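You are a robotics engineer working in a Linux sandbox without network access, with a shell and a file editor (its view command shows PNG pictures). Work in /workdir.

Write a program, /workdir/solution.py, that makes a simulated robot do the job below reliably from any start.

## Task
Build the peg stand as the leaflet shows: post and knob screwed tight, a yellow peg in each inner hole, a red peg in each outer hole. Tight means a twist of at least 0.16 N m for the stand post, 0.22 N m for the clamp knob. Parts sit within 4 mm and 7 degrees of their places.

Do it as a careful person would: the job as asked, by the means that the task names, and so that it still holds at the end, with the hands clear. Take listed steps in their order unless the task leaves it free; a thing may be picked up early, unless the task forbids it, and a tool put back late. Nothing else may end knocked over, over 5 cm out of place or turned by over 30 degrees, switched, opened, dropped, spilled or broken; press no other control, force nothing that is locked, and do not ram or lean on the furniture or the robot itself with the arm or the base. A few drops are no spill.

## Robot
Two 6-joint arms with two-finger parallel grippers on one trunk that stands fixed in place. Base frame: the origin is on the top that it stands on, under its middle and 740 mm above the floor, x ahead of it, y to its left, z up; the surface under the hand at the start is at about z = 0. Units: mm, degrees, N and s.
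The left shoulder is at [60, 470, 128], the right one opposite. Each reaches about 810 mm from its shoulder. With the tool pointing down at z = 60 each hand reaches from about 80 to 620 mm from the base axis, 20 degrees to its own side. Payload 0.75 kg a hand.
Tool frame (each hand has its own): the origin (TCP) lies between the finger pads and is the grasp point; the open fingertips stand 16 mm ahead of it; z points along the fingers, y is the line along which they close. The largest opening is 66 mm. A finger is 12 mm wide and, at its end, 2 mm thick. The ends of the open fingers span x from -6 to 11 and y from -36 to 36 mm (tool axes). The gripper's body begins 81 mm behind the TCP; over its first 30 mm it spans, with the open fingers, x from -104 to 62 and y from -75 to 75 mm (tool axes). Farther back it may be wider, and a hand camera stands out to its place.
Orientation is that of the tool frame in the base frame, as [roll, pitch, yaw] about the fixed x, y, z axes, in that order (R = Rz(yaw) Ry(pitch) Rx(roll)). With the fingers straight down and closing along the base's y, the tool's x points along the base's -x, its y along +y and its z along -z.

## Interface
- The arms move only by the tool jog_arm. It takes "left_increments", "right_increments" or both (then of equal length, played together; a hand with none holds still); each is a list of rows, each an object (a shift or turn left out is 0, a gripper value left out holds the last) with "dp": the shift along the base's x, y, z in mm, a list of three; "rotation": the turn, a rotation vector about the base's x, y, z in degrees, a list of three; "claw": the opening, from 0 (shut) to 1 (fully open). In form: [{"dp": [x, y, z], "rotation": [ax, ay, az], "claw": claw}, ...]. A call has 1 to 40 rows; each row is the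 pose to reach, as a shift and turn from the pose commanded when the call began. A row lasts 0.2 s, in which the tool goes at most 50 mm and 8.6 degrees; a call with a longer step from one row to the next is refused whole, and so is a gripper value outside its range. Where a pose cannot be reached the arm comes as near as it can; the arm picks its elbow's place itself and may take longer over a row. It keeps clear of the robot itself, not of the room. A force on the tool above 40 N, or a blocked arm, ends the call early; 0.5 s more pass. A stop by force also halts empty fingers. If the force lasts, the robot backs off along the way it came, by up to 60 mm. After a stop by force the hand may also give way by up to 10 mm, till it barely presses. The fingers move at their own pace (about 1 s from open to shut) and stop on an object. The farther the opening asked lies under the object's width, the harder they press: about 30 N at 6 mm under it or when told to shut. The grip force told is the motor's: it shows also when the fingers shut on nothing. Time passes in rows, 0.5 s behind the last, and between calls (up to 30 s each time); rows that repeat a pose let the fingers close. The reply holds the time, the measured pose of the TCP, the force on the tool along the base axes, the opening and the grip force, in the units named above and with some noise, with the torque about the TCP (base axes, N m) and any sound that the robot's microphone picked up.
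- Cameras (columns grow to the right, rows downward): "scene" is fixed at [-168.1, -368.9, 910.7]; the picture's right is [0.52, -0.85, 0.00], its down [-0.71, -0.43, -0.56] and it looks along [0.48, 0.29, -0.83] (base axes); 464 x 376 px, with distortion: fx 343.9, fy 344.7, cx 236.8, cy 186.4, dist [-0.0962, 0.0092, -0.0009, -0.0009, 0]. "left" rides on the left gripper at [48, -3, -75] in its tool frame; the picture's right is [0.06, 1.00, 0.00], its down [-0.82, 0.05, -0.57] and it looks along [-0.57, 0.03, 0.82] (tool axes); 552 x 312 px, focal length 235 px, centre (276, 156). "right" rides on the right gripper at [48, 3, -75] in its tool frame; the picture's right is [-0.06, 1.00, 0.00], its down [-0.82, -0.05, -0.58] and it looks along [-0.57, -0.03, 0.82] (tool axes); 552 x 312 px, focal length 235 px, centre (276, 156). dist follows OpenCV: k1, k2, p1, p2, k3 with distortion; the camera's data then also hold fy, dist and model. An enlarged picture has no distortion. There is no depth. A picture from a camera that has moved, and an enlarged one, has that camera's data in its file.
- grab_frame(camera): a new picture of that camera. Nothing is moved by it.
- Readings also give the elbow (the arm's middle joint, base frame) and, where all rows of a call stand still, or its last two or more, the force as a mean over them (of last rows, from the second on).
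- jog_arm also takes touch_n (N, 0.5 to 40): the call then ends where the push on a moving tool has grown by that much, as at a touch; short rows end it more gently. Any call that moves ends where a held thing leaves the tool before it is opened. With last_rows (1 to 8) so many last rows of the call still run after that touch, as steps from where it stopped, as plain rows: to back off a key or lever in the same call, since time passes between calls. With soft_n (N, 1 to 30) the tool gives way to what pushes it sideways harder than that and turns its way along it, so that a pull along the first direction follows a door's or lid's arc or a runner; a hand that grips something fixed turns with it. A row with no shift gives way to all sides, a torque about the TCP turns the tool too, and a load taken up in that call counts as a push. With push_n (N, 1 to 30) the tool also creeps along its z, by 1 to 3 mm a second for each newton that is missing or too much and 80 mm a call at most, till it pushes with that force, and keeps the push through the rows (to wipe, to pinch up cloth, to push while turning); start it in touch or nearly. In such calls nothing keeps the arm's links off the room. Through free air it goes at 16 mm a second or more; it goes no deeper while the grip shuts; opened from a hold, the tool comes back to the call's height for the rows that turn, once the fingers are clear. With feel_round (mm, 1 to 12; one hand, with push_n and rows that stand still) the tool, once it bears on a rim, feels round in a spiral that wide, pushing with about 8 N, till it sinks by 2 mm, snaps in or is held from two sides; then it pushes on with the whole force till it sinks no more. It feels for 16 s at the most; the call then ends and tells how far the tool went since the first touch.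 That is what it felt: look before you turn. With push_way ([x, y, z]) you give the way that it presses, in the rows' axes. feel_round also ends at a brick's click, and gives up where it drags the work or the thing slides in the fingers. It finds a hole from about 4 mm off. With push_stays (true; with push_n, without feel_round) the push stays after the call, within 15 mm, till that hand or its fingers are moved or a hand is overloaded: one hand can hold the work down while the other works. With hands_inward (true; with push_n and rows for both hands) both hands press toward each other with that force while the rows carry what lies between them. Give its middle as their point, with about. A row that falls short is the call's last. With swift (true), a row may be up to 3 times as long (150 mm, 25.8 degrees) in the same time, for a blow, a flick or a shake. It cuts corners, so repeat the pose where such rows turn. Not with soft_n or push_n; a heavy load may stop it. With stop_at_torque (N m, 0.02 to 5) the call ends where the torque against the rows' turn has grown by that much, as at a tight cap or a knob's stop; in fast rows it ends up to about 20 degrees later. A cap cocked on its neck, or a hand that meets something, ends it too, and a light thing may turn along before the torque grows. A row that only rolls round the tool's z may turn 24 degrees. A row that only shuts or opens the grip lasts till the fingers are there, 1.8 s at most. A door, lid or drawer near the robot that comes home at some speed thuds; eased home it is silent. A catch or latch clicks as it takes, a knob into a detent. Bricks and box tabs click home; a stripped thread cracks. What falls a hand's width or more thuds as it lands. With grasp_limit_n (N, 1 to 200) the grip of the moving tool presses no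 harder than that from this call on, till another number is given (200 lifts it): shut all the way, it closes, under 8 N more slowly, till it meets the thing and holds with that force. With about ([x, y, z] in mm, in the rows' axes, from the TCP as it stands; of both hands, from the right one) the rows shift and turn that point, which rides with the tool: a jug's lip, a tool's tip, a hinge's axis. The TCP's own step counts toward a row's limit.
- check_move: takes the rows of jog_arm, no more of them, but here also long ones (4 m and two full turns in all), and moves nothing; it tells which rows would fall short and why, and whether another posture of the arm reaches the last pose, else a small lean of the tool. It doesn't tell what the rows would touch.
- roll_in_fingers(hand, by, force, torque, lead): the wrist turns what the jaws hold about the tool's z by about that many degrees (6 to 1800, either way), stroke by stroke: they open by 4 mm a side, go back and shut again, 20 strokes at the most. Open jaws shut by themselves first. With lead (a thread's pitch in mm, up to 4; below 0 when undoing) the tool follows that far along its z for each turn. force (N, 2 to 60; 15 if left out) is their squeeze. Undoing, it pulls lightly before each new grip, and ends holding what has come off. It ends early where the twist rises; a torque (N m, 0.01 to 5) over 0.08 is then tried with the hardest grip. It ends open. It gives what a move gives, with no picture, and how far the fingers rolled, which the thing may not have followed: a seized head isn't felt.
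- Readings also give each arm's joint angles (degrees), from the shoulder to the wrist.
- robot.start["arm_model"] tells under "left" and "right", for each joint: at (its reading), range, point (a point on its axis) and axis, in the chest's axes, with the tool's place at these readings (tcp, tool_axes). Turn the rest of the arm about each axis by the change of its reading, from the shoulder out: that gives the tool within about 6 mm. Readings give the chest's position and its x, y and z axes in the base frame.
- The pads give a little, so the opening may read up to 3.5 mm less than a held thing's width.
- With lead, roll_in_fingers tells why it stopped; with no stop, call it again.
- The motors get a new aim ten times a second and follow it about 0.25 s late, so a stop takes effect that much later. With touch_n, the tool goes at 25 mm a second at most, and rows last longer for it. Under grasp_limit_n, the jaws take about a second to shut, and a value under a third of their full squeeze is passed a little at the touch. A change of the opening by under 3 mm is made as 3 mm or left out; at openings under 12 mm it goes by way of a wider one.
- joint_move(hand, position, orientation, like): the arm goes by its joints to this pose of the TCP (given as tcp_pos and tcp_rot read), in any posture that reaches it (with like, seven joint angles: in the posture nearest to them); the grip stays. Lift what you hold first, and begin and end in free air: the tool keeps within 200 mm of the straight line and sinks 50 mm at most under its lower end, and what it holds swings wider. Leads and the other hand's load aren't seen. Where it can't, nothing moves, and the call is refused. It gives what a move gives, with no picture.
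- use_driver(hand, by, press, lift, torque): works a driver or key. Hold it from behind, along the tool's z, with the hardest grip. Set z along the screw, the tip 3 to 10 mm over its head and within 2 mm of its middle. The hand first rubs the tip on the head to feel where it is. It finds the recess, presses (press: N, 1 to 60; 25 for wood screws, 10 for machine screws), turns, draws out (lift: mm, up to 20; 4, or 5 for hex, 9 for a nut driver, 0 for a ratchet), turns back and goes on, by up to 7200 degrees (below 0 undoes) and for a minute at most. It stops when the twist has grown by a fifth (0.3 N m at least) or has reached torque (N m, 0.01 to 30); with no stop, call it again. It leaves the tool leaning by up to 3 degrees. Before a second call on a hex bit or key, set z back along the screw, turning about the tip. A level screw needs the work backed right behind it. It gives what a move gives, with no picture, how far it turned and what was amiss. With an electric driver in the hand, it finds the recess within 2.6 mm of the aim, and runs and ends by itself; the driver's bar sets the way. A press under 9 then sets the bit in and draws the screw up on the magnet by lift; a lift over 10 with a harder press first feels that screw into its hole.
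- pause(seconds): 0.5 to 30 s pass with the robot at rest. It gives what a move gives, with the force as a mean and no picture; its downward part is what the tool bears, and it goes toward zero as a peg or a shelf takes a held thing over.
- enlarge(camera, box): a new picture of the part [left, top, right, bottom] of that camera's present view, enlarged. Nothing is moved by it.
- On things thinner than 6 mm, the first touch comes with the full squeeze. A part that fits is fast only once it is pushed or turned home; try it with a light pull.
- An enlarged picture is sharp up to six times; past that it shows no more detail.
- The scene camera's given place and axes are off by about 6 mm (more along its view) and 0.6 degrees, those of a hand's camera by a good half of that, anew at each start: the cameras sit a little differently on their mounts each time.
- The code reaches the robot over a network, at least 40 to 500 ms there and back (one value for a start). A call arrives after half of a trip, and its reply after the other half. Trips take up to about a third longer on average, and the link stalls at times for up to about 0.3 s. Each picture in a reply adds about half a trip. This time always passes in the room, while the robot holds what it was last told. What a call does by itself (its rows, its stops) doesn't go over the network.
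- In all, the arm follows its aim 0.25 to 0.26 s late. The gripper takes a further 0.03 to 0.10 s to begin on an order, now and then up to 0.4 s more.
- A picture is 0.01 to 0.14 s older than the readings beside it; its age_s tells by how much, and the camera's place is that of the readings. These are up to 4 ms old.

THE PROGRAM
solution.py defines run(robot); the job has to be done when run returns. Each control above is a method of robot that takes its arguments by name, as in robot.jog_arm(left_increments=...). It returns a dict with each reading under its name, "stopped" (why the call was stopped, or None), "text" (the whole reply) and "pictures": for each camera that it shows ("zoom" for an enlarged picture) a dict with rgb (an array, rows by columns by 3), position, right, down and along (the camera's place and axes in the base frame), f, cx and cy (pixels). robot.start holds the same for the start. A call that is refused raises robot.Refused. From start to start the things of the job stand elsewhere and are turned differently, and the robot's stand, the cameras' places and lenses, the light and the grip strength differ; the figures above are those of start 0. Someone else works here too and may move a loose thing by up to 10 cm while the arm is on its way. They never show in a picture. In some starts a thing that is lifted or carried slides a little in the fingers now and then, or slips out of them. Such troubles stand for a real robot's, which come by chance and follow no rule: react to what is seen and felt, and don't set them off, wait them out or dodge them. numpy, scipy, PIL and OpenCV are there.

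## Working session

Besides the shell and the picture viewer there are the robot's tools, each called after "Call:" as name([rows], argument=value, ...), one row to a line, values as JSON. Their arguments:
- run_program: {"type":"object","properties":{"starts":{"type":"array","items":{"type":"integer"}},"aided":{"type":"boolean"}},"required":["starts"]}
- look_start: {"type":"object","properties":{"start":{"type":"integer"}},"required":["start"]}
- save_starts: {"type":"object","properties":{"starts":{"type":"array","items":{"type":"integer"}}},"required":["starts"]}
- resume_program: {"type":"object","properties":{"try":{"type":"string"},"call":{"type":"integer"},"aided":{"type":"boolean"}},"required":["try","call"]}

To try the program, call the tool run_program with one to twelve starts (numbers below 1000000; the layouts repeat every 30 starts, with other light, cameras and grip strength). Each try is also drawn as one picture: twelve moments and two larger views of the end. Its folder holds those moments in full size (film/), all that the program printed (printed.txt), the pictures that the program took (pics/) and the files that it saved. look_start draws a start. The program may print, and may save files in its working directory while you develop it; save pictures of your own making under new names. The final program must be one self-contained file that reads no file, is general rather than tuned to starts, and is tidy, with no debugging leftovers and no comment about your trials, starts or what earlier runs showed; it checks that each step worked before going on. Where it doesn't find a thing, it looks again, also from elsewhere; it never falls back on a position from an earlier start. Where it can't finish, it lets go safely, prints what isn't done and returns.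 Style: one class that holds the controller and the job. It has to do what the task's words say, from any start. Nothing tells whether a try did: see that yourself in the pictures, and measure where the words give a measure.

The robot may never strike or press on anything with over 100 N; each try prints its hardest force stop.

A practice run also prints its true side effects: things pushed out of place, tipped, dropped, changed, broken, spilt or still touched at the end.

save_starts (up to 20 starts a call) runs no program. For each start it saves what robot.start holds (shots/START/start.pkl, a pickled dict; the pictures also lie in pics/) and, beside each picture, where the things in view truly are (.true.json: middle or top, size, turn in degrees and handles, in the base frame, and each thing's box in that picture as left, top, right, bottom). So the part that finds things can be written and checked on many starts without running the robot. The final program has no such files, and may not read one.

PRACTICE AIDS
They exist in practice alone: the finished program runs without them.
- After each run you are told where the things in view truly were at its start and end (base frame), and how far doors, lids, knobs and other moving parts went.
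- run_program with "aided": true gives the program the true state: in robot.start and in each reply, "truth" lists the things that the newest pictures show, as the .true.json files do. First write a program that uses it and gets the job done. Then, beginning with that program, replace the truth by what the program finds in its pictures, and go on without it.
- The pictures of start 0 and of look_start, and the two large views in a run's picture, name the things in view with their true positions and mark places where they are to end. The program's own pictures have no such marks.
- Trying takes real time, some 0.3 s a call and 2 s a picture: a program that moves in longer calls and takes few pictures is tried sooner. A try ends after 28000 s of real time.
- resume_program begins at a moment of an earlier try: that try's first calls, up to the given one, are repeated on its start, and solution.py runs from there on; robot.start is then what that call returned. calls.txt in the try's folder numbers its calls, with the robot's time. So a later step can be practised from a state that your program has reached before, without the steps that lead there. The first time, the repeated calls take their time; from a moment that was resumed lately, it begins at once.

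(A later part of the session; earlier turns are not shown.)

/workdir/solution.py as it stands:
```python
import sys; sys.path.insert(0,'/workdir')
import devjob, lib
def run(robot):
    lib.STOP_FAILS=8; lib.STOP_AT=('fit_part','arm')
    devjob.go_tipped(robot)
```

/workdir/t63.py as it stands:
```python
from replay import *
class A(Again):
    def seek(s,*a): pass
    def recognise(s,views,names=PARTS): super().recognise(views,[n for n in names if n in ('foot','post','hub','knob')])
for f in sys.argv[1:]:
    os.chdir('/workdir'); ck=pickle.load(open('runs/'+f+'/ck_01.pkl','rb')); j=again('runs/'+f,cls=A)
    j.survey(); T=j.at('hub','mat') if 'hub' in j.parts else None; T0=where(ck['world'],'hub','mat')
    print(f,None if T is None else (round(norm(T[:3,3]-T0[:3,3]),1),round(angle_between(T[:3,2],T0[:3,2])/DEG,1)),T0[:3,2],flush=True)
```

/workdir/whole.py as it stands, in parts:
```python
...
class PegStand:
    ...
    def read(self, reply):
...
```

Call:
run_program(starts=[255,200,201,204,208,222,227,236], aided=true)

```text
start 255: the program ran to its end; ended at 323 s after 190 calls; force stops 0; side effects: none; picture: runs/055_start255/film.png
truly, at the start (base frame, mm): weighted foot middle [309.0, -19.0, 28.0], turned -25.0 degrees; arm hub middle [483.0, 18.0, 25.0], turned 128.0 degrees; peg arm middle [207.0, 283.0, 11.0], turned 173.0 degrees; yellow hanging peg middle [257.0, -169.0, 46.0], turned -92.0 degrees; red hanging peg middle [254.0, -269.0, 46.0], turned -92.0 degrees; peg arm middle [525.0, 289.0, 15.0], turned 102.0 degrees; yellow hanging peg middle [321.0, -221.0, 46.0], turned -92.0 degrees; red hanging peg middle [256.0, -219.0, 46.0], turned -92.0 degrees; peg arm middle [413.0, 306.0, 26.0], turned -165.0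 degrees; yellow hanging peg middle [318.0, -321.0, 46.0], turned -92.0 degrees; red hanging peg middle [322.0, -171.0, 46.0], turned -92.0 degrees; peg arm middle [303.0, 173.0, 15.0], turned 179.0 degrees; yellow hanging peg middle [253.0, -319.0, 46.0], turned -92.0 degrees; red hanging peg middle [319.0, -271.0, 46.0], turned -92.0 degrees; stand post middle [370.0, -178.0, 131.0], turned 3.0 degrees; clamp knob middle [421.0, -245.0, 18.0], turned 103.0 degrees
truly, at the end (base frame, mm): weighted foot middle [296.0, 103.0, 28.0], turned -28.0 degrees; arm hub middle [296.0, 103.0, 251.0], turned 132.0 degrees; peg arm middle [206.0, 285.0, 11.0], turned 175.0 degrees; yellow hanging peg middle [256.0, -164.0, 46.0], turned -92.0 degrees; peg arm middle [525.0, 294.0, 15.0], turned 102.0 degrees; peg arm middle [413.0, 311.0, 26.0], turned -166.0 degrees; peg arm middle [347.0, 367.0, 15.0], turned 179.0 degrees; stand post middle [296.0, 103.0, 157.0], turned -1.0 degrees; clamp knob middle [420.0, -240.0, 18.0], turned 103.0 degrees; peg stand board middle [381.0, 22.0, 27.0], turned -92.0 degrees
stopped

start 200: the program ran to its end; ended at 345 s after 176 calls; force stops 0; side effects: none; picture: runs/055_start200/film.png
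truly, at the start (base frame, mm): weighted foot middle [276.0, -2.0, 28.0], turned -9.0 degrees; arm hub middle [472.0, 184.0, 25.0], turned 79.0 degrees; peg arm middle [194.0, 201.0, 26.0], turned 79.0 degrees; yellow hanging peg middle [209.0, -160.0, 46.0], turned -92.0 degrees; red hanging peg middle [206.0, -260.0, 46.0], turned -92.0 degrees; peg arm middle [272.0, 279.0, 27.0], turned -92.0 degrees; yellow hanging peg middle [273.0, -212.0, 46.0], turned -92.0 degrees; red hanging peg middle [208.0, -210.0, 46.0], turned -92.0 degrees; peg arm middle [332.0, 278.0, 27.0], turned -92.0 degrees; yellow hanging peg middle [270.0, -312.0, 46.0], turned -92.0 degrees; red hanging peg middle [274.0, -162.0, 46.0], turned -92.0 degrees; peg arm middle [400.0, 300.0, 27.0], turned -103.0 degrees; yellow hanging peg middle [205.0, -310.0, 46.0], turned -92.0 degrees; red hanging peg middle [271.0, -262.0, 46.0], turned -92.0 degrees; stand post middle [482.0, -65.0, 20.0], turned 112.0 degrees; clamp knob middle [347.0, -243.0, 18.0], turned -125.0 degrees
truly, at the end (base frame, mm): weighted foot middle [271.0, 88.0, 28.0], turned -11.0 degrees; arm hub middle [272.0, 88.0, 251.0], turned -56.0 degrees; peg arm middle [194.0, 201.0, 26.0], turned 79.0 degrees; yellow hanging peg middle [209.0, -160.0, 46.0], turned -92.0 degrees; red hanging peg middle [206.0, -260.0, 46.0], turned -92.0 degrees; peg arm middle [272.0, 280.0, 27.0], turned -92.0 degrees; yellow hanging peg middle [273.0, -212.0, 46.0], turned -92.0 degrees; red hanging peg middle [208.0, -210.0, 46.0], turned -92.0 degrees; peg arm middle [332.0, 278.0, 27.0], turned -92.0 degrees; red hanging peg middle [274.0, -162.0, 46.0], turned -92.0 degrees; peg arm middle [400.0, 300.0, 27.0], turned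 -103.0 degrees; yellow hanging peg middle [205.0, -310.0, 46.0], turned -92.0 degrees; red hanging peg middle [271.0, -262.0, 46.0], turned -92.0 degrees; stand post middle [271.0, 88.0, 157.0], turned -29.0 degrees; clamp knob middle [347.0, -243.0, 18.0], turned -125.0 degrees; peg stand board middle [335.0, 26.0, 27.0], turned -92.0 degrees
stopped

start 201: the program ran to its end; ended at 355 s after 230 calls; force stops 0; side effects: none; picture: runs/055_start201/film.png
truly, at the start (base frame, mm): weighted foot middle [252.0, 52.0, 28.0], turned 125.0 degrees; arm hub middle [546.0, -92.0, 25.0], turned 56.0 degrees; peg arm middle [217.0, 304.0, 27.0], turned -106.0 degrees; yellow hanging peg middle [279.0, -167.0, 46.0], turned -85.0 degrees; red hanging peg middle [287.0, -267.0, 46.0], turned -85.0 degrees; peg arm middle [294.0, 277.0, 27.0], turned -85.0 degrees; yellow hanging peg middle [348.0, -212.0, 46.0], turned -85.0 degrees; red hanging peg middle [283.0, -217.0, 46.0], turned -85.0 degrees; peg arm middle [354.0, 281.0, 27.0], turned -85.0 degrees; yellow hanging peg middle [356.0, -312.0, 46.0], turned -85.0 degrees; red hanging peg middle [344.0, -162.0, 46.0], turned -85.0 degrees; peg arm middle [477.0, 337.0, 22.0], turned -143.0 degrees; yellow hanging peg middle [291.0, -317.0, 46.0], turned -85.0 degrees; red hanging peg middle [352.0, -262.0, 46.0], turned -85.0 degrees; stand post middle [437.0, -143.0, 22.0], turned 15.0 degrees; clamp knob middle [400.0, -228.0, 18.0], turned -77.0 degrees
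truly, at the end (base frame, mm): weighted foot middle [293.0, 100.0, 28.0], turned 123.0 degrees; arm hub middle [294.0, 100.0, 251.0], turned 34.0 degrees; peg arm middle [221.0, 307.0, 27.0], turned -106.0 degrees; yellow hanging peg middle [281.0, -164.0, 46.0], turned -86.0 degrees; red hanging peg middle [289.0, -264.0, 46.0], turned -86.0 degrees; peg arm middle [297.0, 279.0, 27.0], turned -86.0 degrees; yellow hanging peg middle [350.0, -209.0, 46.0], turned -86.0 degrees; red hanging peg middle [285.0, -214.0, 46.0], turned -86.0 degrees; peg arm middle [357.0, 284.0, 27.0], turned -86.0 degrees; yellow hanging peg middle [357.0, -309.0, 46.0], turned -86.0 degrees; red hanging peg middle [346.0, -159.0, 46.0], turned -86.0 degrees; peg arm middle [480.0, 340.0, 22.0], turned -144.0 degrees; yellow hanging peg middle [293.0, -314.0, 46.0], turned -86.0 degrees; red hanging peg middle [354.0, -259.0, 46.0], turned -86.0 degrees; stand post middle [293.0, 100.0, 157.0], turned 8.0 degrees; clamp knob middle [402.0, -225.0, 18.0], turned -78.0 degrees
Trying again: injected tip.
Trying again: the hub is not where it was.
stopped

start 204: the program ran to its end; ended at 379 s after 230 calls; force stops 0; side effects: none; picture: runs/055_start204/film.png
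truly, at the start (base frame, mm): weighted foot middle [225.0, 28.0, 28.0], turned -126.0 degrees; arm hub middle [515.0, -57.0, 25.0], turned -137.0 degrees; peg arm middle [259.0, 273.0, 27.0], turned -96.0 degrees; yellow hanging peg middle [226.0, -168.0, 46.0], turned -96.0 degrees; red hanging peg middle [217.0, -267.0, 46.0], turned -96.0 degrees; peg arm middle [320.0, 317.0, 26.0], turned -97.0 degrees; yellow hanging peg middle [286.0, -224.0, 46.0], turned -96.0 degrees; red hanging peg middle [222.0, -217.0, 46.0], turned -96.0 degrees; peg arm middle [526.0, 283.0, 15.0], turned 65.0 degrees; yellow hanging peg middle [277.0, -323.0, 46.0], turned -96.0 degrees; red hanging peg middle [291.0, -174.0, 46.0], turned -96.0 degrees; peg arm middle [404.0, 316.0, 26.0], turned -68.0 degrees; yellow hanging peg middle [212.0, -317.0, 46.0], turned -96.0 degrees; red hanging peg middle [282.0, -273.0, 46.0], turned -96.0 degrees; stand post middle [335.0, -187.0, 22.0], turned 86.0 degrees; clamp knob middle [398.0, -264.0, 18.0], turned -96.0 degrees
truly, at the end (base frame, mm): weighted foot middle [286.0, 97.0, 28.0], turned -122.0 degrees; arm hub middle [286.0, 97.0, 251.0], turned -144.0 degrees; peg arm middle [263.0, 278.0, 27.0], turned -96.0 degrees; yellow hanging peg middle [230.0, -160.0, 46.0], turned -96.0 degrees; red hanging peg middle [220.0, -260.0, 46.0], turned -96.0 degrees; peg arm middle [326.0, 323.0, 26.0], turned -97.0 degrees; yellow hanging peg middle [290.0, -216.0, 46.0], turned -96.0 degrees; red hanging peg middle [225.0, -210.0, 46.0], turned -96.0 degrees; peg arm middle [532.0, 289.0, 15.0], turned 65.0 degrees; red hanging peg middle [295.0, -167.0, 46.0], turned -96.0 degrees; peg arm middle [410.0, 321.0, 26.0], turned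 -69.0 degrees; yellow hanging peg middle [215.0, -309.0, 46.0], turned -96.0 degrees; stand post middle [285.0, 97.0, 157.0], turned -78.0 degrees; clamp knob middle [401.0, -258.0, 18.0], turned -96.0 degrees; peg stand board middle [369.0, 17.0, 27.0], turned -96.0 degrees
Trying again: injected tip.
Trying again: the hub is not where it was.
stopped

start 208: the program ran to its end; ended at 302 s after 162 calls; force stops 0; side effects: none; picture: runs/055_start208/film.png
truly, at the start (base frame, mm): weighted foot middle [228.0, 65.0, 28.0], turned -18.0 degrees; arm hub middle [425.0, 48.0, 25.0], turned -83.0 degrees; peg arm middle [288.0, 288.0, 27.0], turned -42.0 degrees; yellow hanging peg middle [235.0, -188.0, 46.0], turned -89.0 degrees; red hanging peg middle [236.0, -288.0, 46.0], turned -89.0 degrees; peg arm middle [149.0, 334.0, 14.0], turned 82.0 degrees; yellow hanging peg middle [300.0, -237.0, 46.0], turned -89.0 degrees; red hanging peg middle [235.0, -238.0, 46.0], turned -89.0 degrees; peg arm middle [444.0, 248.0, 15.0], turned 92.0 degrees; yellow hanging peg middle [301.0, -337.0, 46.0], turned -89.0 degrees; red hanging peg middle [300.0, -187.0, 46.0], turned -89.0 degrees; peg arm middle [401.0, 255.0, 27.0], turned -89.0 degrees; yellow hanging peg middle [236.0, -338.0, 46.0], turned -89.0 degrees; red hanging peg middle [301.0, -287.0, 46.0], turned -89.0 degrees; stand post middle [517.0, -100.0, 19.0], turned -83.0 degrees; clamp knob middle [359.0, -260.0, 18.0], turned 155.0 degrees
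truly, at the end (base frame, mm): weighted foot middle [228.0, 65.0, 28.0], turned -18.0 degrees; arm hub middle [228.0, 65.0, 251.0], turned -153.0 degrees; peg arm middle [288.0, 289.0, 27.0], turned -42.0 degrees; yellow hanging peg middle [235.0, -188.0, 46.0], turned -89.0 degrees; red hanging peg middle [236.0, -288.0, 46.0], turned -89.0 degrees; peg arm middle [149.0, 334.0, 14.0], turned 82.0 degrees; yellow hanging peg middle [300.0, -237.0, 46.0], turned -89.0 degrees; red hanging peg middle [235.0, -238.0, 46.0], turned -89.0 degrees; peg arm middle [444.0, 248.0, 15.0], turned 92.0 degrees; yellow hanging peg middle [301.0, -337.0, 46.0], turned -89.0 degrees; peg arm middle [401.0, 255.0, 27.0], turned -89.0 degrees; yellow hanging peg middle [236.0, -338.0, 46.0], turned -89.0 degrees; stand post middle [228.0, 65.0, 157.0], turned -139.0 degrees; clamp knob middle [359.0, -259.0, 18.0], turned 155.0 degrees; peg stand board middle [353.0, 4.0, 27.0], turned -89.0 degrees
stopped

start 222: the program ran to its end; ended at 390 s after 194 calls; force stops 0; side effects: none; picture: runs/055_start222/film.png
truly, at the start (base frame, mm): weighted foot middle [314.0, -30.0, 28.0], turned 79.0 degrees; arm hub middle [388.0, 109.0, 25.0], turned -77.0 degrees; peg arm middle [197.0, 158.0, 10.0], turned 10.0 degrees; yellow hanging peg middle [220.0, -193.0, 46.0], turned -94.0 degrees; red hanging peg middle [213.0, -293.0, 46.0], turned -94.0 degrees; peg arm middle [203.0, 323.0, 14.0], turned -95.0 degrees; yellow hanging peg middle [281.0, -248.0, 46.0], turned -94.0 degrees; red hanging peg middle [217.0, -243.0, 46.0], turned -94.0 degrees; peg arm middle [337.0, 259.0, 27.0], turned 131.0 degrees; yellow hanging peg middle [274.0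, -348.0, 46.0], turned -94.0 degrees; red hanging peg middle [285.0, -198.0, 46.0], turned -94.0 degrees; peg arm middle [461.0, 307.0, 14.0], turned -96.0 degrees; yellow hanging peg middle [209.0, -343.0, 46.0], turned -94.0 degrees; red hanging peg middle [278.0, -298.0, 46.0], turned -94.0 degrees; stand post middle [339.0, -218.0, 131.0], turned 76.0 degrees; clamp knob middle [341.0, -292.0, 18.0], turned -129.0 degrees
truly, at the end (base frame, mm): weighted foot middle [261.0, 85.0, 28.0], turned 78.0 degrees; arm hub middle [260.0, 85.0, 251.0], turned 31.0 degrees; peg arm middle [474.0, 174.0, 15.0], turned -124.0 degrees; yellow hanging peg middle [220.0, -192.0, 46.0], turned -94.0 degrees; red hanging peg middle [212.0, -291.0, 46.0], turned -94.0 degrees; yellow hanging peg middle [281.0, -246.0, 46.0], turned -94.0 degrees; red hanging peg middle [216.0, -241.0, 46.0], turned -94.0 degrees; peg arm middle [336.0, 260.0, 27.0], turned 131.0 degrees; red hanging peg middle [285.0, -197.0, 46.0], turned -94.0 degrees; peg arm middle [460.0, 308.0, 14.0], turned -97.0 degrees; yellow hanging peg middle [208.0, -341.0, 46.0], turned -94.0 degrees; red hanging peg middle [277.0, -296.0, 46.0], turned -94.0 degrees; stand post middle [261.0, 85.0, 157.0], turned 96.0 degrees; clamp knob middle [341.0, -290.0, 18.0], turned -129.0 degrees; peg stand board middle [354.0, -11.0, 27.0], turned -94.0 degrees
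stopped

start 227: the program ran to its end; ended at 1018 s after 619 calls; force stops 0; side effects: none; picture: runs/055_start227/film.png
truly, at the start (base frame, mm): weighted foot middle [234.0, 51.0, 28.0], turned -115.0 degrees; arm hub middle [536.0, -79.0, 23.0], turned -173.0 degrees; peg arm middle [220.0, 234.0, 10.0], turned -8.0 degrees; yellow hanging peg middle [233.0, -118.0, 46.0], turned -91.0 degrees; red hanging peg middle [232.0, -218.0, 46.0], turned -91.0 degrees; peg arm middle [479.0, 355.0, 15.0], turned -98.0 degrees; yellow hanging peg middle [298.0, -168.0, 46.0], turned -91.0 degrees; red hanging peg middle [233.0, -168.0, 46.0], turned -91.0 degrees; peg arm middle [304.0, 395.0, 25.0], turned -97.0 degrees; yellow hanging peg middle [297.0, -268.0, 46.0], turned -91.0 degrees; red hanging peg middle [298.0, -118.0, 46.0], turned -91.0 degrees; peg arm middle [408.0, 322.0, 27.0], turned -91.0 degrees; yellow hanging peg middle [232.0, -268.0, 46.0], turned -91.0 degrees; red hanging peg middle [297.0, -218.0, 46.0], turned -91.0 degrees; stand post middle [412.0, -67.0, 22.0], turned -45.0 degrees; clamp knob middle [412.0, -199.0, 18.0], turned -91.0 degrees
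truly, at the end (base frame, mm): weighted foot middle [270.0, 113.0, 28.0], turned -115.0 degrees; arm hub middle [270.0, 113.0, 251.0], turned -146.0 degrees; peg arm middle [223.0, 235.0, 10.0], turned -6.0 degrees; red hanging peg middle [234.0, -214.0, 46.0], turned -91.0 degrees; peg arm middle [482.0, 358.0, 15.0], turned -98.0 degrees; peg arm middle [306.0, 398.0, 25.0], turned -97.0 degrees; yellow hanging peg middle [298.0, -265.0, 46.0], turned -91.0 degrees; red hanging peg middle [300.0, -115.0, 46.0], turned -91.0 degrees; peg arm middle [409.0, 324.0, 27.0], turned -91.0 degrees; yellow hanging peg middle [233.0, -264.0, 46.0], turned -91.0 degrees; stand post middle [270.0, 113.0, 157.0], turned -150.0 degrees; clamp knob middle [414.0, -196.0, 18.0], turned -91.0 degrees; peg stand board middle [357.0, 75.0, 27.0], turned -91.0 degrees; peg stand leaflet middle [646.0, 301.0, 133.0], turned -90.0 degrees
Trying again: injected tip.
Trying again: the hub is not where it was.
Trying again: the hub does not go in.
Trying again: the hub does not go in.
Trying again: the hub does not go in.
stopped

start 236: the program ran to its end; ended at 395 s after 182 calls; force stops 0; side effects: none; picture: runs/055_start236/film.png
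truly, at the start (base frame, mm): weighted foot middle [198.0, 65.0, 28.0], turned 85.0 degrees; arm hub middle [434.0, 27.0, 25.0], turned 169.0 degrees; peg arm middle [218.0, 241.0, 27.0], turned 75.0 degrees; yellow hanging peg middle [231.0, -192.0, 46.0], turned -92.0 degrees; red hanging peg middle [228.0, -292.0, 46.0], turned -92.0 degrees; peg arm middle [328.0, 79.0, 15.0], turned 90.0 degrees; yellow hanging peg middle [294.0, -244.0, 46.0], turned -92.0 degrees; red hanging peg middle [229.0, -242.0, 46.0], turned -92.0 degrees; peg arm middle [314.0, 305.0, 26.0], turned -127.0 degrees; yellow hanging peg middle [292.0, -344.0, 46.0], turned -92.0 degrees; red hanging peg middle [296.0, -194.0, 46.0], turned -92.0 degrees; peg arm middle [486.0, 192.0, 23.0], turned -147.0 degrees; yellow hanging peg middle [227.0, -342.0, 46.0], turned -92.0 degrees; red hanging peg middle [293.0, -294.0, 46.0], turned -92.0 degrees; stand post middle [439.0, -127.0, 22.0], turned 171.0 degrees; clamp knob middle [369.0, -266.0, 18.0], turned 2.0 degrees
truly, at the end (base frame, mm): weighted foot middle [281.0, 101.0, 28.0], turned 88.0 degrees; arm hub middle [280.0, 101.0, 251.0], turned -151.0 degrees; peg arm middle [220.0, 242.0, 27.0], turned 74.0 degrees; peg arm middle [440.0, 338.0, 15.0], turned 178.0 degrees; peg arm middle [316.0, 306.0, 26.0], turned -127.0 degrees; peg arm middle [489.0, 193.0, 23.0], turned -147.0 degrees; stand post middle [281.0, 101.0, 157.0], turned -52.0 degrees; clamp knob middle [370.0, -265.0, 18.0], turned 2.0 degrees; peg stand board middle [358.0, -4.0, 27.0], turned -92.0 degrees
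stopped
```

```bash
cd /workdir; cp solution_054.py solution.py; for r in runs/055*; do echo $r; grep -E "INJECT|RIVAL hub|PICK hub|TROUBLE|INSERT hub" $r/log.txt | cut -c1-170; done; grep -A70 "INSERT hub" runs/055_start227/log.txt | head -90 | cut -c1-190
```

```text
runs/055_start200
[143 281s] PICK hub left cost 0.3 w 58 T [-3.8  0.  19.1] tilt 20
[157 310s] INJECT no room
[157 310s] INSERT hub left post 0 cost 0.2
runs/055_start201
[166 265s] PICK hub right cost 0.5 w 58 T [-7.5  0.  21.2] tilt 50
[186 296s] INJECT tipped hub mid [ 488.6 -238.9   36.5] z [-5.3 57.1 -0. ] yaw -150.7
[186 296s] TROUBLE injected tip ['fit_part', 'pick']
[188 296s] PICK hub right cost 0.2 w 58 T [-7.5  0.  21.2] tilt 50
[193 306s] TROUBLE the hub is not where it was ['fit_part', 'pick', 'pick', 'pick', 'lose']
[197 312s] PICK hub right cost 0.1 w 58 T [-6.8  0.  10.8] tilt 120
[206 327s] INJECT swing 90
[209 328s]   RIVAL hub 32 of 44 mark 0.46 -> 0.80
[209 328s] INJECT after hub true [ 484. -244.   98.] tilt 90 yaw -6 err [3.7 4.7 2. ] dtilt 0.1
[209 328s] INSERT hub right post 0 cost 0.1
runs/055_start204
[155 260s] PICK hub left cost 0.0 w 17 T [-26.9   0.   22.4] tilt 40
[175 299s] INJECT tipped hub mid [480.4 105.9  36.5] z [-23.2  52.4  -0. ] yaw -156.1
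[175 299s] TROUBLE injected tip ['fit_part', 'pick']
[177 299s] PICK hub left cost 0.0 w 58 T [-1.   0.  20.1] tilt 20
[182 310s] TROUBLE the hub is not where it was ['fit_part', 'pick', 'pick', 'pick', 'lose']
[187 318s] PICK hub left cost 0.0 w 58 T [-7.   0.  14.5] tilt 90
[200 334s] INJECT swing 180
[203 336s]   RIVAL hub 21 of 44 mark 0.43 -> 0.77
[203 336s] INJECT after hub true [484. 110.  97.] tilt 90 yaw 25 err [-3.1 -6.   1.5] dtilt 0.0
[203 336s] INSERT hub left post 0 cost 0.1
runs/055_start208
[127 239s] PICK hub left cost 0.5 w 58 T [ 0.3  0.  20.2] tilt 10
[141 268s] INJECT no room
[141 268s] INSERT hub left post 0 cost 0.0
runs/055_start222
[162 325s] PICK hub left cost 0.4 w 58 T [ 0.3  0.  20.2] tilt 10
[174 353s] INJECT no room
[174 353s] INSERT hub left post 0 cost 0.1
runs/055_start227
[167 322s] PICK hub right cost 0.2 w 58 T [-5.3  0.  17.8] tilt 60
[187 364s] INJECT tipped hub mid [463.2   1.2  36.5] z [-57.3   0.5   0. ] yaw 152.7
[187 364s] TROUBLE injected tip ['fit_part', 'pick']
[189 364s] PICK hub left cost 0.8 w 58 T [-4.8  0.  18.3] tilt 30
[195 383s] TROUBLE the hub is not where it was ['fit_part', 'pick', 'pick', 'pick', 'lose']
[201 397s] PICK hub right cost 0.0 w 58 T [-6.8  0.  15.2] tilt 60
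[212 417s] INJECT swing 180
[213 417s] INJECT after hub true [463.   1.  94.] tilt 90 yaw 9 err [11.9 -1.1  1.1] dtilt -0.3
[213 417s] INSERT hub right post 0 cost 0.3
[332 586s] TROUBLE the hub does not go in ['fit_part', 'insert', 'insert']
[336 588s] INSERT hub right post 0 cost 0.3
[457 764s] TROUBLE the hub does not go in ['fit_part', 'insert', 'insert']
[461 767s] INSERT hub right post 0 cost 0.3
[566 919s] TROUBLE the hub does not go in ['fit_part', 'insert', 'insert']
[584 957s] PICK hub right cost 0.0 w 58 T [-6.8  0.  15.2] tilt 60
[599 984s] INSERT hub right post 0 cost 0.2
runs/055_start236
[152 332s] PICK hub left cost 0.0 w 58 T [-2.4  0.  23.8] tilt 20
[163 359s] INJECT no room
[163 359s] INSERT hub left post 0 cost 0.2
runs/055_start255
[157 269s] PICK hub left cost 0.3 w 58 T [-1.   0.  20.1] tilt 20
[170 295s] INJECT no room
[170 295s] INSERT hub left post 0 cost 0.1
[213 417s] INSERT hub right post 0 cost 0.3
[219 431s]    travel r insert [ 53.7  43.8  64.1 -54.2 -80.9  61.7] calls 6 miss 13.9 cpu 0.2
[220 431s]   see r f321 chi 3 post:85 hub:81 rightF:89 rightF:82 mat []
[220 431s]      hub true [266. 114. 315.] tilt 179 yaw -56 err [-3.  -1.  12.5] dtilt -177.7
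[221 432s]    jaws l 66 -> 65.9 0.0
[223 441s]    travel l watch [-21.9 -10.5  97.9 -60.2  85.5 145.9] calls 2 miss 8.4 cpu 0.1
[224 441s]   see l f456 chi 9 post:70 hub:66 leftF:86 leftF:73 mat []
[224 441s]      hub true [266. 114. 315.] tilt 179 yaw -56 err [-1.5 -2.  12.8] dtilt -178.3
[224 441s]      post true [270. 114. 157.] tilt 0 yaw -152 err [-0.6 -1.6  0.4] dtilt 0.9 | tip [-1.1  2.8 76.6] lean [ 0.1 -0.1] sd [0.2 0.3 0.3]
[225 443s]    glide r [  3.1  -0.9 -18.6] err [ 3.8 -0.2  1.5] [ 0.2 -0.1 -0.3] F [-0.6  0.6  3. ] 
[226 443s]   see r f289 chi 5 post:77 hub:82 rightF:89 rightF:82 mat []
[227 443s]   see l f470 chi 1 post:65 hub:58 leftF:88 leftF:71 mat []
[227 443s]      hub true [273. 113. 297.] tilt 179 yaw -57 err [-1.5 -1.2 12.7] dtilt -177.9
[227 443s]      post true [270. 114. 157.] tilt 0 yaw -152 err [-0.5 -1.4  0.6] dtilt 0.9 | tip [ 3.  -2.8 58.4] lean [-0.1  0.2] sd [0.1 0.2 0.2]
[228 446s]    glide r [-4.  -0.4 -3.5] err [-1.9 -0.3  3.2] [ 0.3 -0.1  0.2] F [ 9.7 13.2 -0.9] 
[229 447s]    glide r [ 2.   0.3 -6.2] err [-2.2 -0.8  6.2] [ 0.8 -0.4 -0. ] F [-7.8 -8.2  5.3] 
[230 449s]    glide r [ 2.2  0.8 -8.7] err [-2.  -1.1  8.7] [1.1 0.1 0.2] F [-2.7  1.5 11. ] 
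[231 450s]    glide r [ 1.9  1.1 -0.2] err [-2.   0.1  0.1] [-0.4 -0.7  0.6] F [-3.7 -4.4  0.9] 
[232 452s]    glide r [ 2.1 -0.  -6.1] err [-1.4 -0.8  6.1] [1.1 0.3 0.2] F [-7.2 -6.  12.3] 
[233 453s]    glide r [ 1.5  0.9 -8.6] err [-1.3 -0.9  8.5] [1.1 0.5 0.1] F [-5.6 -5.4 17.7] 
[234 454s]    glide r [1.2 0.8 0. ] err [-1.7 -0.3  0.2] [-0.5 -0.7 -0.1] F [-0.5  1.1  8.3] 
[235 456s]    glide r [ 1.8  0.4 -6.2] err [-1.3 -0.6  6.1] [ 0.8 -0.2  0.2] F [ -8.4 -10.3  17.2] 
[236 457s]    glide r [ 1.3  0.6 -8.6] err [-1.  -0.8  8.5] [1.1 0.1 0. ] F [-7.  -5.3 22. ] 
[237 459s]    glide r [  1.2   0.9 -22.1] err [-1.4 -1.8 22.1] [ 2.2 -0.8 -0.3] F [-11.3  -9.1  32.9] push
[238 459s]   see l f470 chi 1 post:68 hub:62 leftF:88 leftF:70 mat []
[238 459s]      hub true [268. 111. 297.] tilt 177 yaw -56 err [-1.4 -1.8 12.2] dtilt -174.1
[238 459s]      post true [270. 114. 157.] tilt 0 yaw -152 err [-0.2 -1.7  0.3] dtilt 0.9 | tip [-1.6 -0.2 58.2] lean [-2.  -0.8] sd [0.5 0.7 0.5]
[239 462s]    glide r [  1.3   1.8 -22.2] err [-1.2 -2.1 22.1] [ 2.4 -1.  -0.1] F [-9.  -8.8 32.2] push
[240 462s]   see l f473 chi 1 post:68 hub:63 leftF:87 leftF:69 mat []
[240 462s]      hub true [268. 111. 297.] tilt 176 yaw -56 err [-1.4 -2.1 12.1] dtilt -172.7
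[240 462s]      post true [270. 114. 157.] tilt 0 yaw -152 err [-0.2 -1.9 -0.1] dtilt 1.0 | tip [-1.3 -0.6 58.6] lean [-2.4 -0.8] sd [0.5 0.8 0.6]
[241 464s]    glide r [0.  0.  1.4] err [-0.1  0.2 -1.3] [-0.5 -0.2 -0.1] F [ 0.1  3.4 13.6] 
[242 464s]   see r f320 chi 2 post:76 hub:80 rightF:89 rightF:80 mat []
[242 464s]      hub true [268. 111. 297.] tilt 176 yaw -56 err [-1.7 -1.5 12.2] dtilt -172.3
[243 464s]   see l f471 chi 1 post:68 hub:62 leftF:87 leftF:71 mat []
[243 464s]      hub true [268. 111. 297.] tilt 176 yaw -56 err [-1.4 -1.7 12.4] dtilt -172.7
[243 464s]      post true [270. 114. 157.] tilt 0 yaw -152 err [-0.2 -1.5  0.5] dtilt 0.8 | tip [-1.7 -0.5 58.2] lean [-2.5 -0.2] sd [0.2 0.2 0.2]
[244 466s]    glide r [ 1.   1.9 -0.1] err [-0.4 -1.6  0.4] [-0.1  0.2  0.3] F [ 0.1  1.3 15.6] 
[245 466s]   see r f284 chi 5 post:80 hub:80 rightF:89 rightF:81 mat []
[246 466s]   see l f471 chi 0 post:68 hub:58 leftF:87 leftF:71 mat []
[246 466s]      hub true [269. 112. 297.] tilt 179 yaw -56 err [-1.4 -1.4 12.6] dtilt -178.2
[246 466s]      post true [270. 114. 157.] tilt 0 yaw -152 err [-0.3 -1.3  0.6] dtilt 0.8 | tip [-1.  -0.4 58.3] lean [0. 0.] sd [0.1 0.2 0.2]
[247 469s]    glide r [ 0.5  1.  -3.3] err [  4.    7.1 -34.6] [-3.9  0.4  0.1] F [-2.7 -5.1  4.2] 
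[248 471s]    glide r [-4.  -7.  31.6] err [  1.9   0.5 -13.1] [-1.3  0.2 -0.3] F [ 1.2  2.2 -4.5] 
[249 473s]    glide r [-1.9 -0.5 10.6] err [ 2.  -0.2  3.1] [ 0.3 -0.2 -0.2] F [ 0.8  2.1 -4.5] 
[250 474s]    glide r [-2.1  0.2  5.4] err [ 1.8 -0.5  1.3] [0.1 0.2 0. ] F [ 9.3 12.2 -3.3] 
[251 476s]    glide r [-1.7  0.6 -7.3] err [ 1.5 -0.5  2.4] [ 0.   0.1 -0.2] F [-1.5 -1.1  2.6] 
[252 477s]    glide r [-1.5  0.5 -4.9] err [ 1.1 -0.5  0.6] [ 0.2 -0.1 -0.2] F [2.2 1.1 3.2] 
[253 478s]    glide r [-1.2  0.5  7.9] err [ 0.3  0.7 -2.2] [-0.2  0.  -0.3] F [-0.1 -2.1 -5.5] 
[254 480s]    glide r [-0.2 -0.7 -3.8] err [ 0.7 -0.9  1.6] [ 0.4  0.  -0.1] F [0.8 3.6 3.6] 
[255 481s]    glide r [-0.7  0.9 -4.1] err [ 0.8 -0.7 -2.7] [-0.3  0.2 -0.4] F [3.9 2.9 1.8] 
[256 483s]    glide r [  0.1   0.1 -10.9] err [-0.3 -0.7  9.5] [ 0.9 -0.2 -0. ] F [0.6 4.8 6.8] push
[257 483s]   see l f473 chi 2 post:69 hub:58 leftF:87 leftF:70 mat []
[257 483s]      hub true [270. 112. 285.] tilt 179 yaw -57 err [-1.2 -2.  12.6] dtilt -178.1
[257 483s]      post true [270. 113. 157.] tilt 0 yaw -152 err [ 0.1 -1.2  0.7] dtilt 0.8 | tip [-0.2 -0.5 46.2] lean [-0.1  0.1] sd [0.5 0.7 0.6]
[258 485s]    glide r [  0.1   0.1 -12.3] err [0.1 0.4 5.7] [ 0.3  0.1 -0.1] F [2.  5.  4.3] push
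[259 485s]   see l f475 chi 1 post:67 hub:57 leftF:88 leftF:71 mat []
[259 485s]      hub true [270. 112. 278.] tilt 179 yaw -57 err [-1.2 -1.3 12.9] dtilt -178.1
[259 485s]      post true [270. 113. 157.] tilt 0 yaw -152 err [ 0.  -1.2  0.4] dtilt 0.9 | tip [ 0.4 -0.1 39.8] lean [-0.  -0.1] sd [0.5 0.8 0.7]
[260 488s]    glide r [ 0.   0.  20.2] err [-0.4  0.9 -0.8] [-0.2 -0.1  0.7] F [-1.8 -0.8 -6.1] 
[261 488s]   see r f323 chi 1 post:80 hub:82 rightF:89 rightF:81 mat []
[261 488s]      hub true [270. 113. 298.] tilt 179 yaw -57 err [-1.5 -1.4 12.5] dtilt -177.9
[262 489s]    jaws l 66 -> 65.9 0.0
[264 496s]    travel l watch [-38.8 -33.5 117.1 -41.6  51.8 -10.4] calls 2 miss 5.3 cpu 0.1
[265 496s]   see l f449 chi 12 foot:88 post:78 knob:87 r1:83 hub:65 leftF:80 leftF:87 mat [85]
[265 496s]      hub true [270. 113. 298.] tilt 179 yaw -57 err [-0.4 -1.2 12. ] dtilt -177.5
[265 496s]      post true [270. 113. 157.] tilt 0 yaw -151 err [ 1.  -0.1  0.4] dtilt 0.7 | tip [ 0.2 -0.5 58.8] lean [-0.5  0.7] sd [0.5 0.7 0.5]
[266 498s]    glide r [-0.4  0.2 -0.8] err [ 0.3 -0.4  3. ] [ 0.4 -0.2 -0.1] F [ 3.   3.3 -1. ] 
[267 498s]   see r f279 chi 2 post:77 hub:78 rightF:89 rightF:80 mat []
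[268 498s]   see l f447 chi 5 foot:88 post:75 knob:87 y3:88 r1:84 hub:65 leftF:82 leftF:87 mat [87]
[268 498s]      hub true [270. 113. 300.] tilt 179 yaw -57 err [-0.1 -0.8 12.4] dtilt -177.8
--
[336 588s] INSERT hub right post 0 cost 0.3
[338 598s]    travel l park [  9.3 -23.9  99.8  -2.2 105.2  10.3] calls 2 miss 9.4 cpu 0.1
[339 600s]    travel r insert [ 53.8  46.5  59.7 -53.4 -79.3  66.3] calls 1 miss 6.6 cpu 0.0
[340 600s]   see r f324 chi 5 post:75 hub:82 rightF:89 rightF:80 mat []
[340 600s]      hub true [283. 125. 308.] tilt 175 yaw -57 err [ 1.1 -0.6 12.1] dtilt -170.8
[341 601s]    jaws l 66 -> 65.9 0.1
[343 610s]    travel l watch [-21.6  -9.9  97.5 -60.1  85.7 145.8] calls 2 miss 5.0 cpu 0.1
[344 610s]   see l f458 chi 2 post:71 hub:59 leftF:88 leftF:71 mat []
[344 610s]      hub true [283. 125. 308.] tilt 175 yaw -57 err [ 1.6 -1.5 11.9] dtilt -170.6
[344 610s]      post true [269. 114. 157.] tilt 0 yaw -152 err [ 3.5 -1.   0.7] dtilt 1.1 | tip [16.9 -3.2 68.3] lean [ 3.  -4.6] sd [0.2 0.3 0.3]
[345 612s]    glide r [-14.  -10.4 -10.3] err [0.8 1.2 0.2] [ 0.4  0.  -0.1] F [ 9.2 12.8 -1.8] 
[346 612s]   see r f280 chi 10 post:80 hub:80 rightF:89 rightF:82 mat []
[347 612s]   see l f455 chi 4 post:70 hub:59 leftF:88 leftF:69 mat []
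[347 612s]      hub true [270. 116. 297.] tilt 179 yaw -57 err [-0.  -1.7 12. ] dtilt -177.8
[347 612s]      post true [269. 114. 157.] tilt 0 yaw -152 err [ 3.3 -0.8  0.9] dtilt 0.9 | tip [ 0.6  0.4 57.5] lean [-0.6 -0.3] sd [0.1 0.2 0.2]
[348 615s]    glide r [-0.1 -0.6 -2.4] err [-0.  -0.4  1.3] [-0.1  0.2  0.3] F [ 7.3 10.8 -2.3] 
[349 616s]    glide r [ 0.1  0.4 -4.3] err [-0.6 -0.2 -0.5] [-0.1 -0.2 -0.2] F [-5.4 -8.5  2.1] 
[350 618s]    glide r [  0.2  -0.1 -15.6] err [ 0.  -0.5  4.3] [ 0.6 -0.5  0.1] F [1.  1.4 3.1] push
```

```bash
cd /workdir; python - <<'E'
seen={}
for l in open('v/list.txt').read().split():
    k=int(l.split('start')[1])%30
    seen.setdefault(k,[]).append(l)
L=[v[-1] for v in seen.values()]+seen.get(17,[])[:-1]
open('v/list2.txt','w').write('\n'.join(L)); print(len(L),sorted(seen))
E
export OMP_NUM_THREADS=1 OPENBLAS_NUM_THREADS=1; time (cat v/list2.txt | timeout 560 xargs -P2 -n1 python t63.py 2>&1 | grep -v "^  " | cut -c1-150)
```

```text
33 [0, 1, 2, 3, 4, 5, 6, 7, 8, 9, 10, 11, 12, 13, 14, 15, 16, 17, 18, 19, 20, 21, 22, 23, 24, 25, 26, 27, 28, 29]
048_start191 (4.5, 0.3) [-0.  0.  1.]
053_start222 (1.2, 0.1) [-0.  0.  1.]
053_start226 (1.1, 0.3) [-0.  0.  1.]
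053_start208 (0.1, 0.3) [-0.  0.  1.]
053_start209 (4.6, 0.7) [-0. -0.  1.]
048_start180 (0.7, 0.3) [-0.  0.  1.]
048_start181 (0.7, 0.3) [-0.  0.  1.]
049_start213 (3.0, 0.3) [-0.  0.  1.]
048_start184 (0.6, 0.7) [-0.  0.  1.]
049_start215 (27.1, 178.9) [-0. -0.  1.]
048_start186 (0.3, 0.1) [-0.  0.  1.]
053_start217 (0.1, 0.1) [-0.  0.  1.]
049_start227 (1.2, 0.5) [0.2 0.  1. ]
046_start128 (0.3, 0.3) [-0. -0.  1.]
049_start223 (0.8, 0.7) [-0. -0.  1.]
049_start225 (0.5, 0.2) [-0. -0.  1.]
053_start201 (401.5, 5.6) [-0.  0.  1.]
049_start232 (1.1, 0.2) [-0. -0.  1.]
046_start143 (0.1, 0.2) [-0.  0.  1.]
053_start236 (0.3, 0.2) [-0. -0.  1.]
046_start147 (3.0, 0.1) [-0.  0.  1.]
047_start152 (0.2, 0.1) [-0.  0.  1.]
047_start159 (0.4, 0.2) [-0.  0.  1.]
047_start160 (0.6, 0.6) [-0. -0.  1.]
053_start224 (0.4, 0.2) [-0. -0.  1.]
053_start228 (2.3, 0.4) [-0.  0.  1.]
053_start229 (0.9, 0.7) [-0. -0.  1.]
053_start200 (0.3, 0.7) [-0.  0.  1.]
053_start204 (1.1, 0.4) [-0.  0.  1.]
047_start175 (1.3, 0.9) [-0. -0.  1.]
046_start107 (0.5, 0.3) [0.2 0.  1. ]
048_start197 (0.8, 0.3) [0.2 0.  1. ]
049_start197 (1.1, 0.3) [0.2 0.  1. ]
real	1m46.074s
user	3m20.061s
sys	0m3.970s
```

```bash
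cd /workdir; export OMP_NUM_THREADS=1 OPENBLAS_NUM_THREADS=1; sed 's/^for f in sys/RESTS["hub"].pop()\nfor f in sys/' t63.py > t64.py; python t64.py 049_start215 053_start201; for r in 049_start215 053_start201; do echo $r; grep " see " /tmp/re/$r/log.txt | cut -c1-150; echo orig; grep " see " runs/$r/log.txt | head -13 | cut -c1-150; done
```

```text
049_start215 (27.1, 178.9) [-0. -0.  1.]
053_start201 (401.5, 5.6) [-0.  0.  1.]
049_start215
[6 8s]   see r f235 chi 7 rightF:87 rightF:86 mat [83, 76, 79]
[7 8s]   see r f392 chi 2 rightF:87 rightF:89 mat [80, 76, 74]
[9 12s]   see r f392 chi 3 rightF:87 rightF:88 mat [85, 78]
[11 15s]   see r f392 chi 0 rightF:88 rightF:88 mat [72]
[13 18s]   see r f392 chi 2 rightF:88 rightF:88 mat [83, 76, 70]
[16 26s]   see l f235 chi 5 foot:87 leftF:87 leftF:86 mat [84, 84, 87]
[17 26s]   see l f392 chi 2 foot:86 leftF:89 leftF:87 mat [80, 88]
[19 29s]   see l f392 chi 1 foot:82 leftF:88 leftF:88 mat [84, 88]
[21 31s]   see l f392 chi 2 foot:80 leftF:88 leftF:88 mat [84, 85, 73]
[23 34s]   see l f392 chi 1 leftF:88 leftF:88 mat [86, 86, 88]
[27 39s]   see s f1829 chi 0 foot:31 mat [23]
[27 39s]   see s f1566 chi 0 foot:39 mat [24, 20, 38]
orig
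[6 8s]   see r f235 chi 7 rightF:86 rightF:86 mat [83, 76, 79]
[7 8s]   see r f392 chi 2 rightF:87 rightF:89 mat [80, 76, 74]
[9 12s]   see r f392 chi 2 rightF:87 rightF:88 mat [84, 79]
[11 15s]   see r f392 chi 0 rightF:88 rightF:88 mat [71]
[13 18s]   see r f392 chi 2 rightF:88 rightF:88 mat [83, 76, 71]
[16 26s]   see l f235 chi 5 foot:87 leftF:87 leftF:86 mat [83, 84, 87]
[17 26s]   see l f392 chi 2 foot:86 leftF:89 leftF:87 mat [81, 88]
[19 29s]   see l f392 chi 1 foot:82 leftF:88 leftF:88 mat [84, 88]
[21 31s]   see l f392 chi 2 foot:81 leftF:88 leftF:88 mat [84, 85, 73]
[23 34s]   see l f392 chi 0 leftF:88 leftF:88 mat [86, 86, 88]
[27 39s]   see s f1829 chi 5  mat [72, 88, 71, 79]
[27 39s]   see s f1566 chi 0  mat [78, 86, 88, 75, 81]
[31 68s]   see r f357 chi 12 foot:87 post:82 rightF:87 rightF:87 mat []
053_start201
[6 13s]   see r f235 chi 5 rightF:86 rightF:86 mat [87, 82, 68]
[7 13s]   see r f392 chi 1 rightF:85 rightF:88 mat [88, 79, 79]
[9 16s]   see r f392 chi 6 rightF:87 rightF:87 mat [76, 79, 87]
[11 18s]   see r f392 chi 1 rightF:86 rightF:89 mat [75]
[13 20s]   see r f392 chi 1 rightF:85 rightF:87 mat [64, 65, 81]
[16 29s]   see l f235 chi 8 foot:82 leftF:87 leftF:85 mat [83, 70, 66]
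[17 29s]   see l f392 chi 1 foot:87 leftF:88 leftF:86 mat [75, 72, 79]
[19 32s]   see l f392 chi 2 foot:74 leftF:87 leftF:87 mat [86, 75]
[21 34s]   see l f392 chi 2 foot:84 leftF:86 leftF:87 mat [82, 74, 54]
[23 38s]   see l f392 chi 3 leftF:89 leftF:83 mat [80, 71, 70]
[27 41s]   see s f627 chi 0 foot:20 mat [11, 5, 5, 12, 19]
[27 41s]   see s f877 chi 0 foot:25 mat [19, 16, 14]
orig
[6 13s]   see r f235 chi 5 rightF:86 rightF:86 mat [87, 80, 70]
[7 13s]   see r f392 chi 2 rightF:85 rightF:88 mat [88, 79, 78]
[9 16s]   see r f392 chi 5 rightF:87 rightF:87 mat [76, 78, 86]
[11 18s]   see r f392 chi 1 rightF:86 rightF:89 mat [76]
[13 20s]   see r f392 chi 1 rightF:85 rightF:87 mat [65, 66, 81]
[16 29s]   see l f235 chi 8 foot:83 leftF:87 leftF:84 mat [83, 70, 66]
[17 29s]   see l f392 chi 1 foot:88 leftF:88 leftF:87 mat [75, 73, 73]
[19 32s]   see l f392 chi 1 foot:74 leftF:87 leftF:87 mat [86, 75]
[21 34s]   see l f392 chi 2 foot:84 leftF:86 leftF:87 mat [82, 74, 52]
[23 38s]   see l f392 chi 2 leftF:89 leftF:83 mat [81, 71, 71]
[27 41s]   see s f627 chi 5 foot:77 mat [83, 79, 69, 71]
[27 41s]   see s f877 chi 3 foot:73 mat [86, 83, 65, 58]
[30 66s]   see l f382 chi 3 foot:84 leftF:89 leftF:88 mat []
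```

```bash
cd /workdir; export OMP_NUM_THREADS=1 OPENBLAS_NUM_THREADS=1; sed -n 1,44p src/f_find.py; sed -n 19,53p src/g_job.py; for r in 049_start215 053_start201; do sed -n 22,29p runs/$r/calls.txt | tr '\n' ';'; echo; grep -E "^\[2[3-7] " runs/$r/log.txt | cut -c1-140; done; diff <(sed -n '/def survey/,/finally/p' src_bak10/h_job.py) <(sed -n '/def survey/,/finally/p' src/h_job.py)
```

```text
# ---------------------------------------------------------------- finding things in pictures

def grid_on(view, frame, half, step):
    """The pixels of a grid of points in the x-y plane of a frame that is given in the camera's."""
    x, y = np.meshgrid(*(np.arange(-h, h + 0.1, step) for h in half), indexing="ij")
    return project(view, carry(frame, np.stack([x, y, 0 * x], -1)))


def fill_outline(image, points, value=1.0):
    cv2.fillConvexPoly(image, cv2.convexHull((points * 8).round().astype(np.int32)), value, cv2.LINE_8, 3)


def local_contrast(image, valid, radius):
    """An image less its mean round each point, taken over the valid points only."""
    blur = functools.partial(cv2.GaussianBlur, ksize=(0, 0), sigmaX=radius)
    return (image - blur(image * valid) / (blur(valid) + 1e-4)) * valid


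def find_mat(view, C, guess, reach, turns):
    """The pose, near the guess, at which the mat's outline and fittings best match the greenness of a picture."""
    green = np.log((view.rgb[..., 1] + 20) / (view.rgb[..., 0] + 20))
    step, half, best = 5.0, MAT_SIZE + 40, (-np.inf, guess)
    for yaw in turns:
        M = guess @ spin(Z, yaw)
        pixels = grid_on(view, inverse(C) @ shifted(M, MAT_TOP * Z), half + reach, step)
        valid = ((pixels > 0) & (pixels < view.size - 1)).all(-1) * (sample(view.rgb, pixels).max(-1) > 45).astype(np.float32)
        seen = local_contrast(sample(green, pixels), valid, 5).clip(-0.1, 0.1)
        eye = carry(inverse(M), C[:3, 3])
        expected = np.zeros((2 * half / step).astype(int) + 1, np.float32)
        for model in (MAT, *RAILS, *RACKS):
            cast = eye + (model.corners - eye) * (MAT_TOP - eye[2]) / (model.corners[:, 2:] - eye[2])
            fill_outline(expected, (cast[:, 1::-1] + half[::-1]) / step, 1.0 if model is MAT else -0.5)
        score = cv2.matchTemplate(seen, local_contrast(expected, np.ones_like(expected), 5), cv2.TM_CCORR)
        cell = np.unravel_index(score.argmax(), score.shape)
        if score[cell] > best[0]:
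            best = score[cell], M @ pose([*(np.array(cell) * step - reach), 0])
    return best[1]


STEP, FIELD = 3.0, np.array([390.0, 600.0])  # the grid on which parts are sought, in the mat's frame
COLOURS = ("white", "green", "red", "yellow")
COLOUR = {"foot": "green", "post": "white", "hub": "green", "knob": "green", "red": "red", "yellow": "yellow", "arm": "white"}
    def __init__(self, robot):
        self.robot = robot
        self.world = Record(nodes={}, cov=np.zeros((0, 0)))
        self.arms, self.parts, self.seated, self.lost, self.meant, self.tight, self.snags = {}, {}, {}, {}, {}, set(), []
        self.mat, self.table, self.floor, self.side, self.inspected = None, None, 0.0, None, False
        self.random = np.random.default_rng(0)
        for hand in HANDS:
            self.arms[hand] = self.world.nodes[hand] = Record(
                hand=hand, at=reserve(self.world, ARM_ERRORS), errors=np.zeros(len(ARM_ERRORS)), model=None,
                q=np.zeros(6), lag=np.zeros(6), touching=False, held=None, mishaps=0, oriented=False)
            put(self.world, hand + " fingers", hand, np.eye(4), spread((1.0, 0.2, 0.5), 0.05))
        self.read(robot.start)
        self.lenses = {camera: make_view(picture) for camera, picture in robot.start["pictures"].items()}
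        put(self.world, "scene camera", None, self.lenses["scene"].told, spread((6, 6, 14), 0.6))
        for hand, arm in self.arms.items():
            arm.mount = inverse(arm.told) @ self.lenses[hand].told
            put(self.world, hand + " camera", hand, arm.mount, spread((2.5, 2.5, 5.0), 0.35))

    # ------------------------------------------------------------ readings and motion

    def read(self, reply):
        for hand, arm in self.arms.items():
            arm.told = pose(reply[hand + "_tcp_pos"],
                            Rotation.from_euler("xyz", reply[hand + "_tcp_rot"], degrees=True).as_matrix())
            q = sharpen(hand, np.delete(reply[hand + "_joint angles"], 2) * DEG * MIRROR[hand], arm.told)
            moved, arm.q = q - arm.q, q
            arm.lag, arm.drag = arm.lag - moved, friction(hand, q)
            if not arm.touching:
                arm.lag = np.where(np.abs(moved) > 0.3 * DEG, np.sign(moved) * arm.drag, arm.lag.clip(-arm.drag, arm.drag))
            arm.effects, arm.residue = joint_effects(hand, q), inverse(chain(hand, q)[0]) @ arm.told
            arm.opening = reply[hand + "_gripper_width"]
            arm.force, arm.torque = np.array(reply[hand + "_force"]), np.array(reply[hand + "_wrist_torque"])
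            arm.model = gripper(round(arm.opening * 2) / 2)
            fade(self.world, arm, np.maximum(np.abs(moved) - 0.05 * DEG, 0) @ [1, 1, 1, 1, 1, 0.02])
        return reply
22 33.7 s jog_arm;23 33.8 s enlarge;24 38.8 s jog_arm;25 38.8 s enlarge;26 39.0 s enlarge;27 39.1 s enlarge;28 58.4 s jog_arm;29 63.1 s jog_arm;
[23 34s]   see l f392 chi 0 leftF:88 leftF:88 mat [86, 86, 88]
[24 39s]    travel l park [  8.3 -24.8 100.9  -1.9 103.2  11.6] calls 1 miss 5.2 cpu 0.0
[27 39s]   see s f1829 chi 5  mat [72, 88, 71, 79]
[27 39s]   see s f1566 chi 0  mat [78, 86, 88, 75, 81]
[27 39s] checkpoint 01 call 27
[27 39s]   yaws foot 44.0 post -90.0 hub -177.0 knob -94.0
[27 39s] STEP slide_stand ('left', 438)
22 37.5 s jog_arm;23 37.6 s enlarge;24 41.1 s jog_arm;25 41.2 s enlarge;26 41.3 s enlarge;27 41.4 s enlarge;28 61.4 s jog_arm;29 66.3 s jog_arm;
[23 38s]   see l f392 chi 2 leftF:89 leftF:83 mat [81, 71, 71]
[24 41s]    travel l park [  8.  -24.6 100.1  -1.3 101.4   8.1] calls 1 miss 5.7 cpu 0.0
[27 41s]   see s f627 chi 5 foot:77 mat [83, 79, 69, 71]
[27 41s]   see s f877 chi 3 foot:73 mat [86, 83, 65, 58]
[27 41s] checkpoint 01 call 27
[27 41s]   yaws foot 125.0 post 15.0 hub 56.0 knob -77.0
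[27 41s] STEP slide_stand ('left', 438)
```

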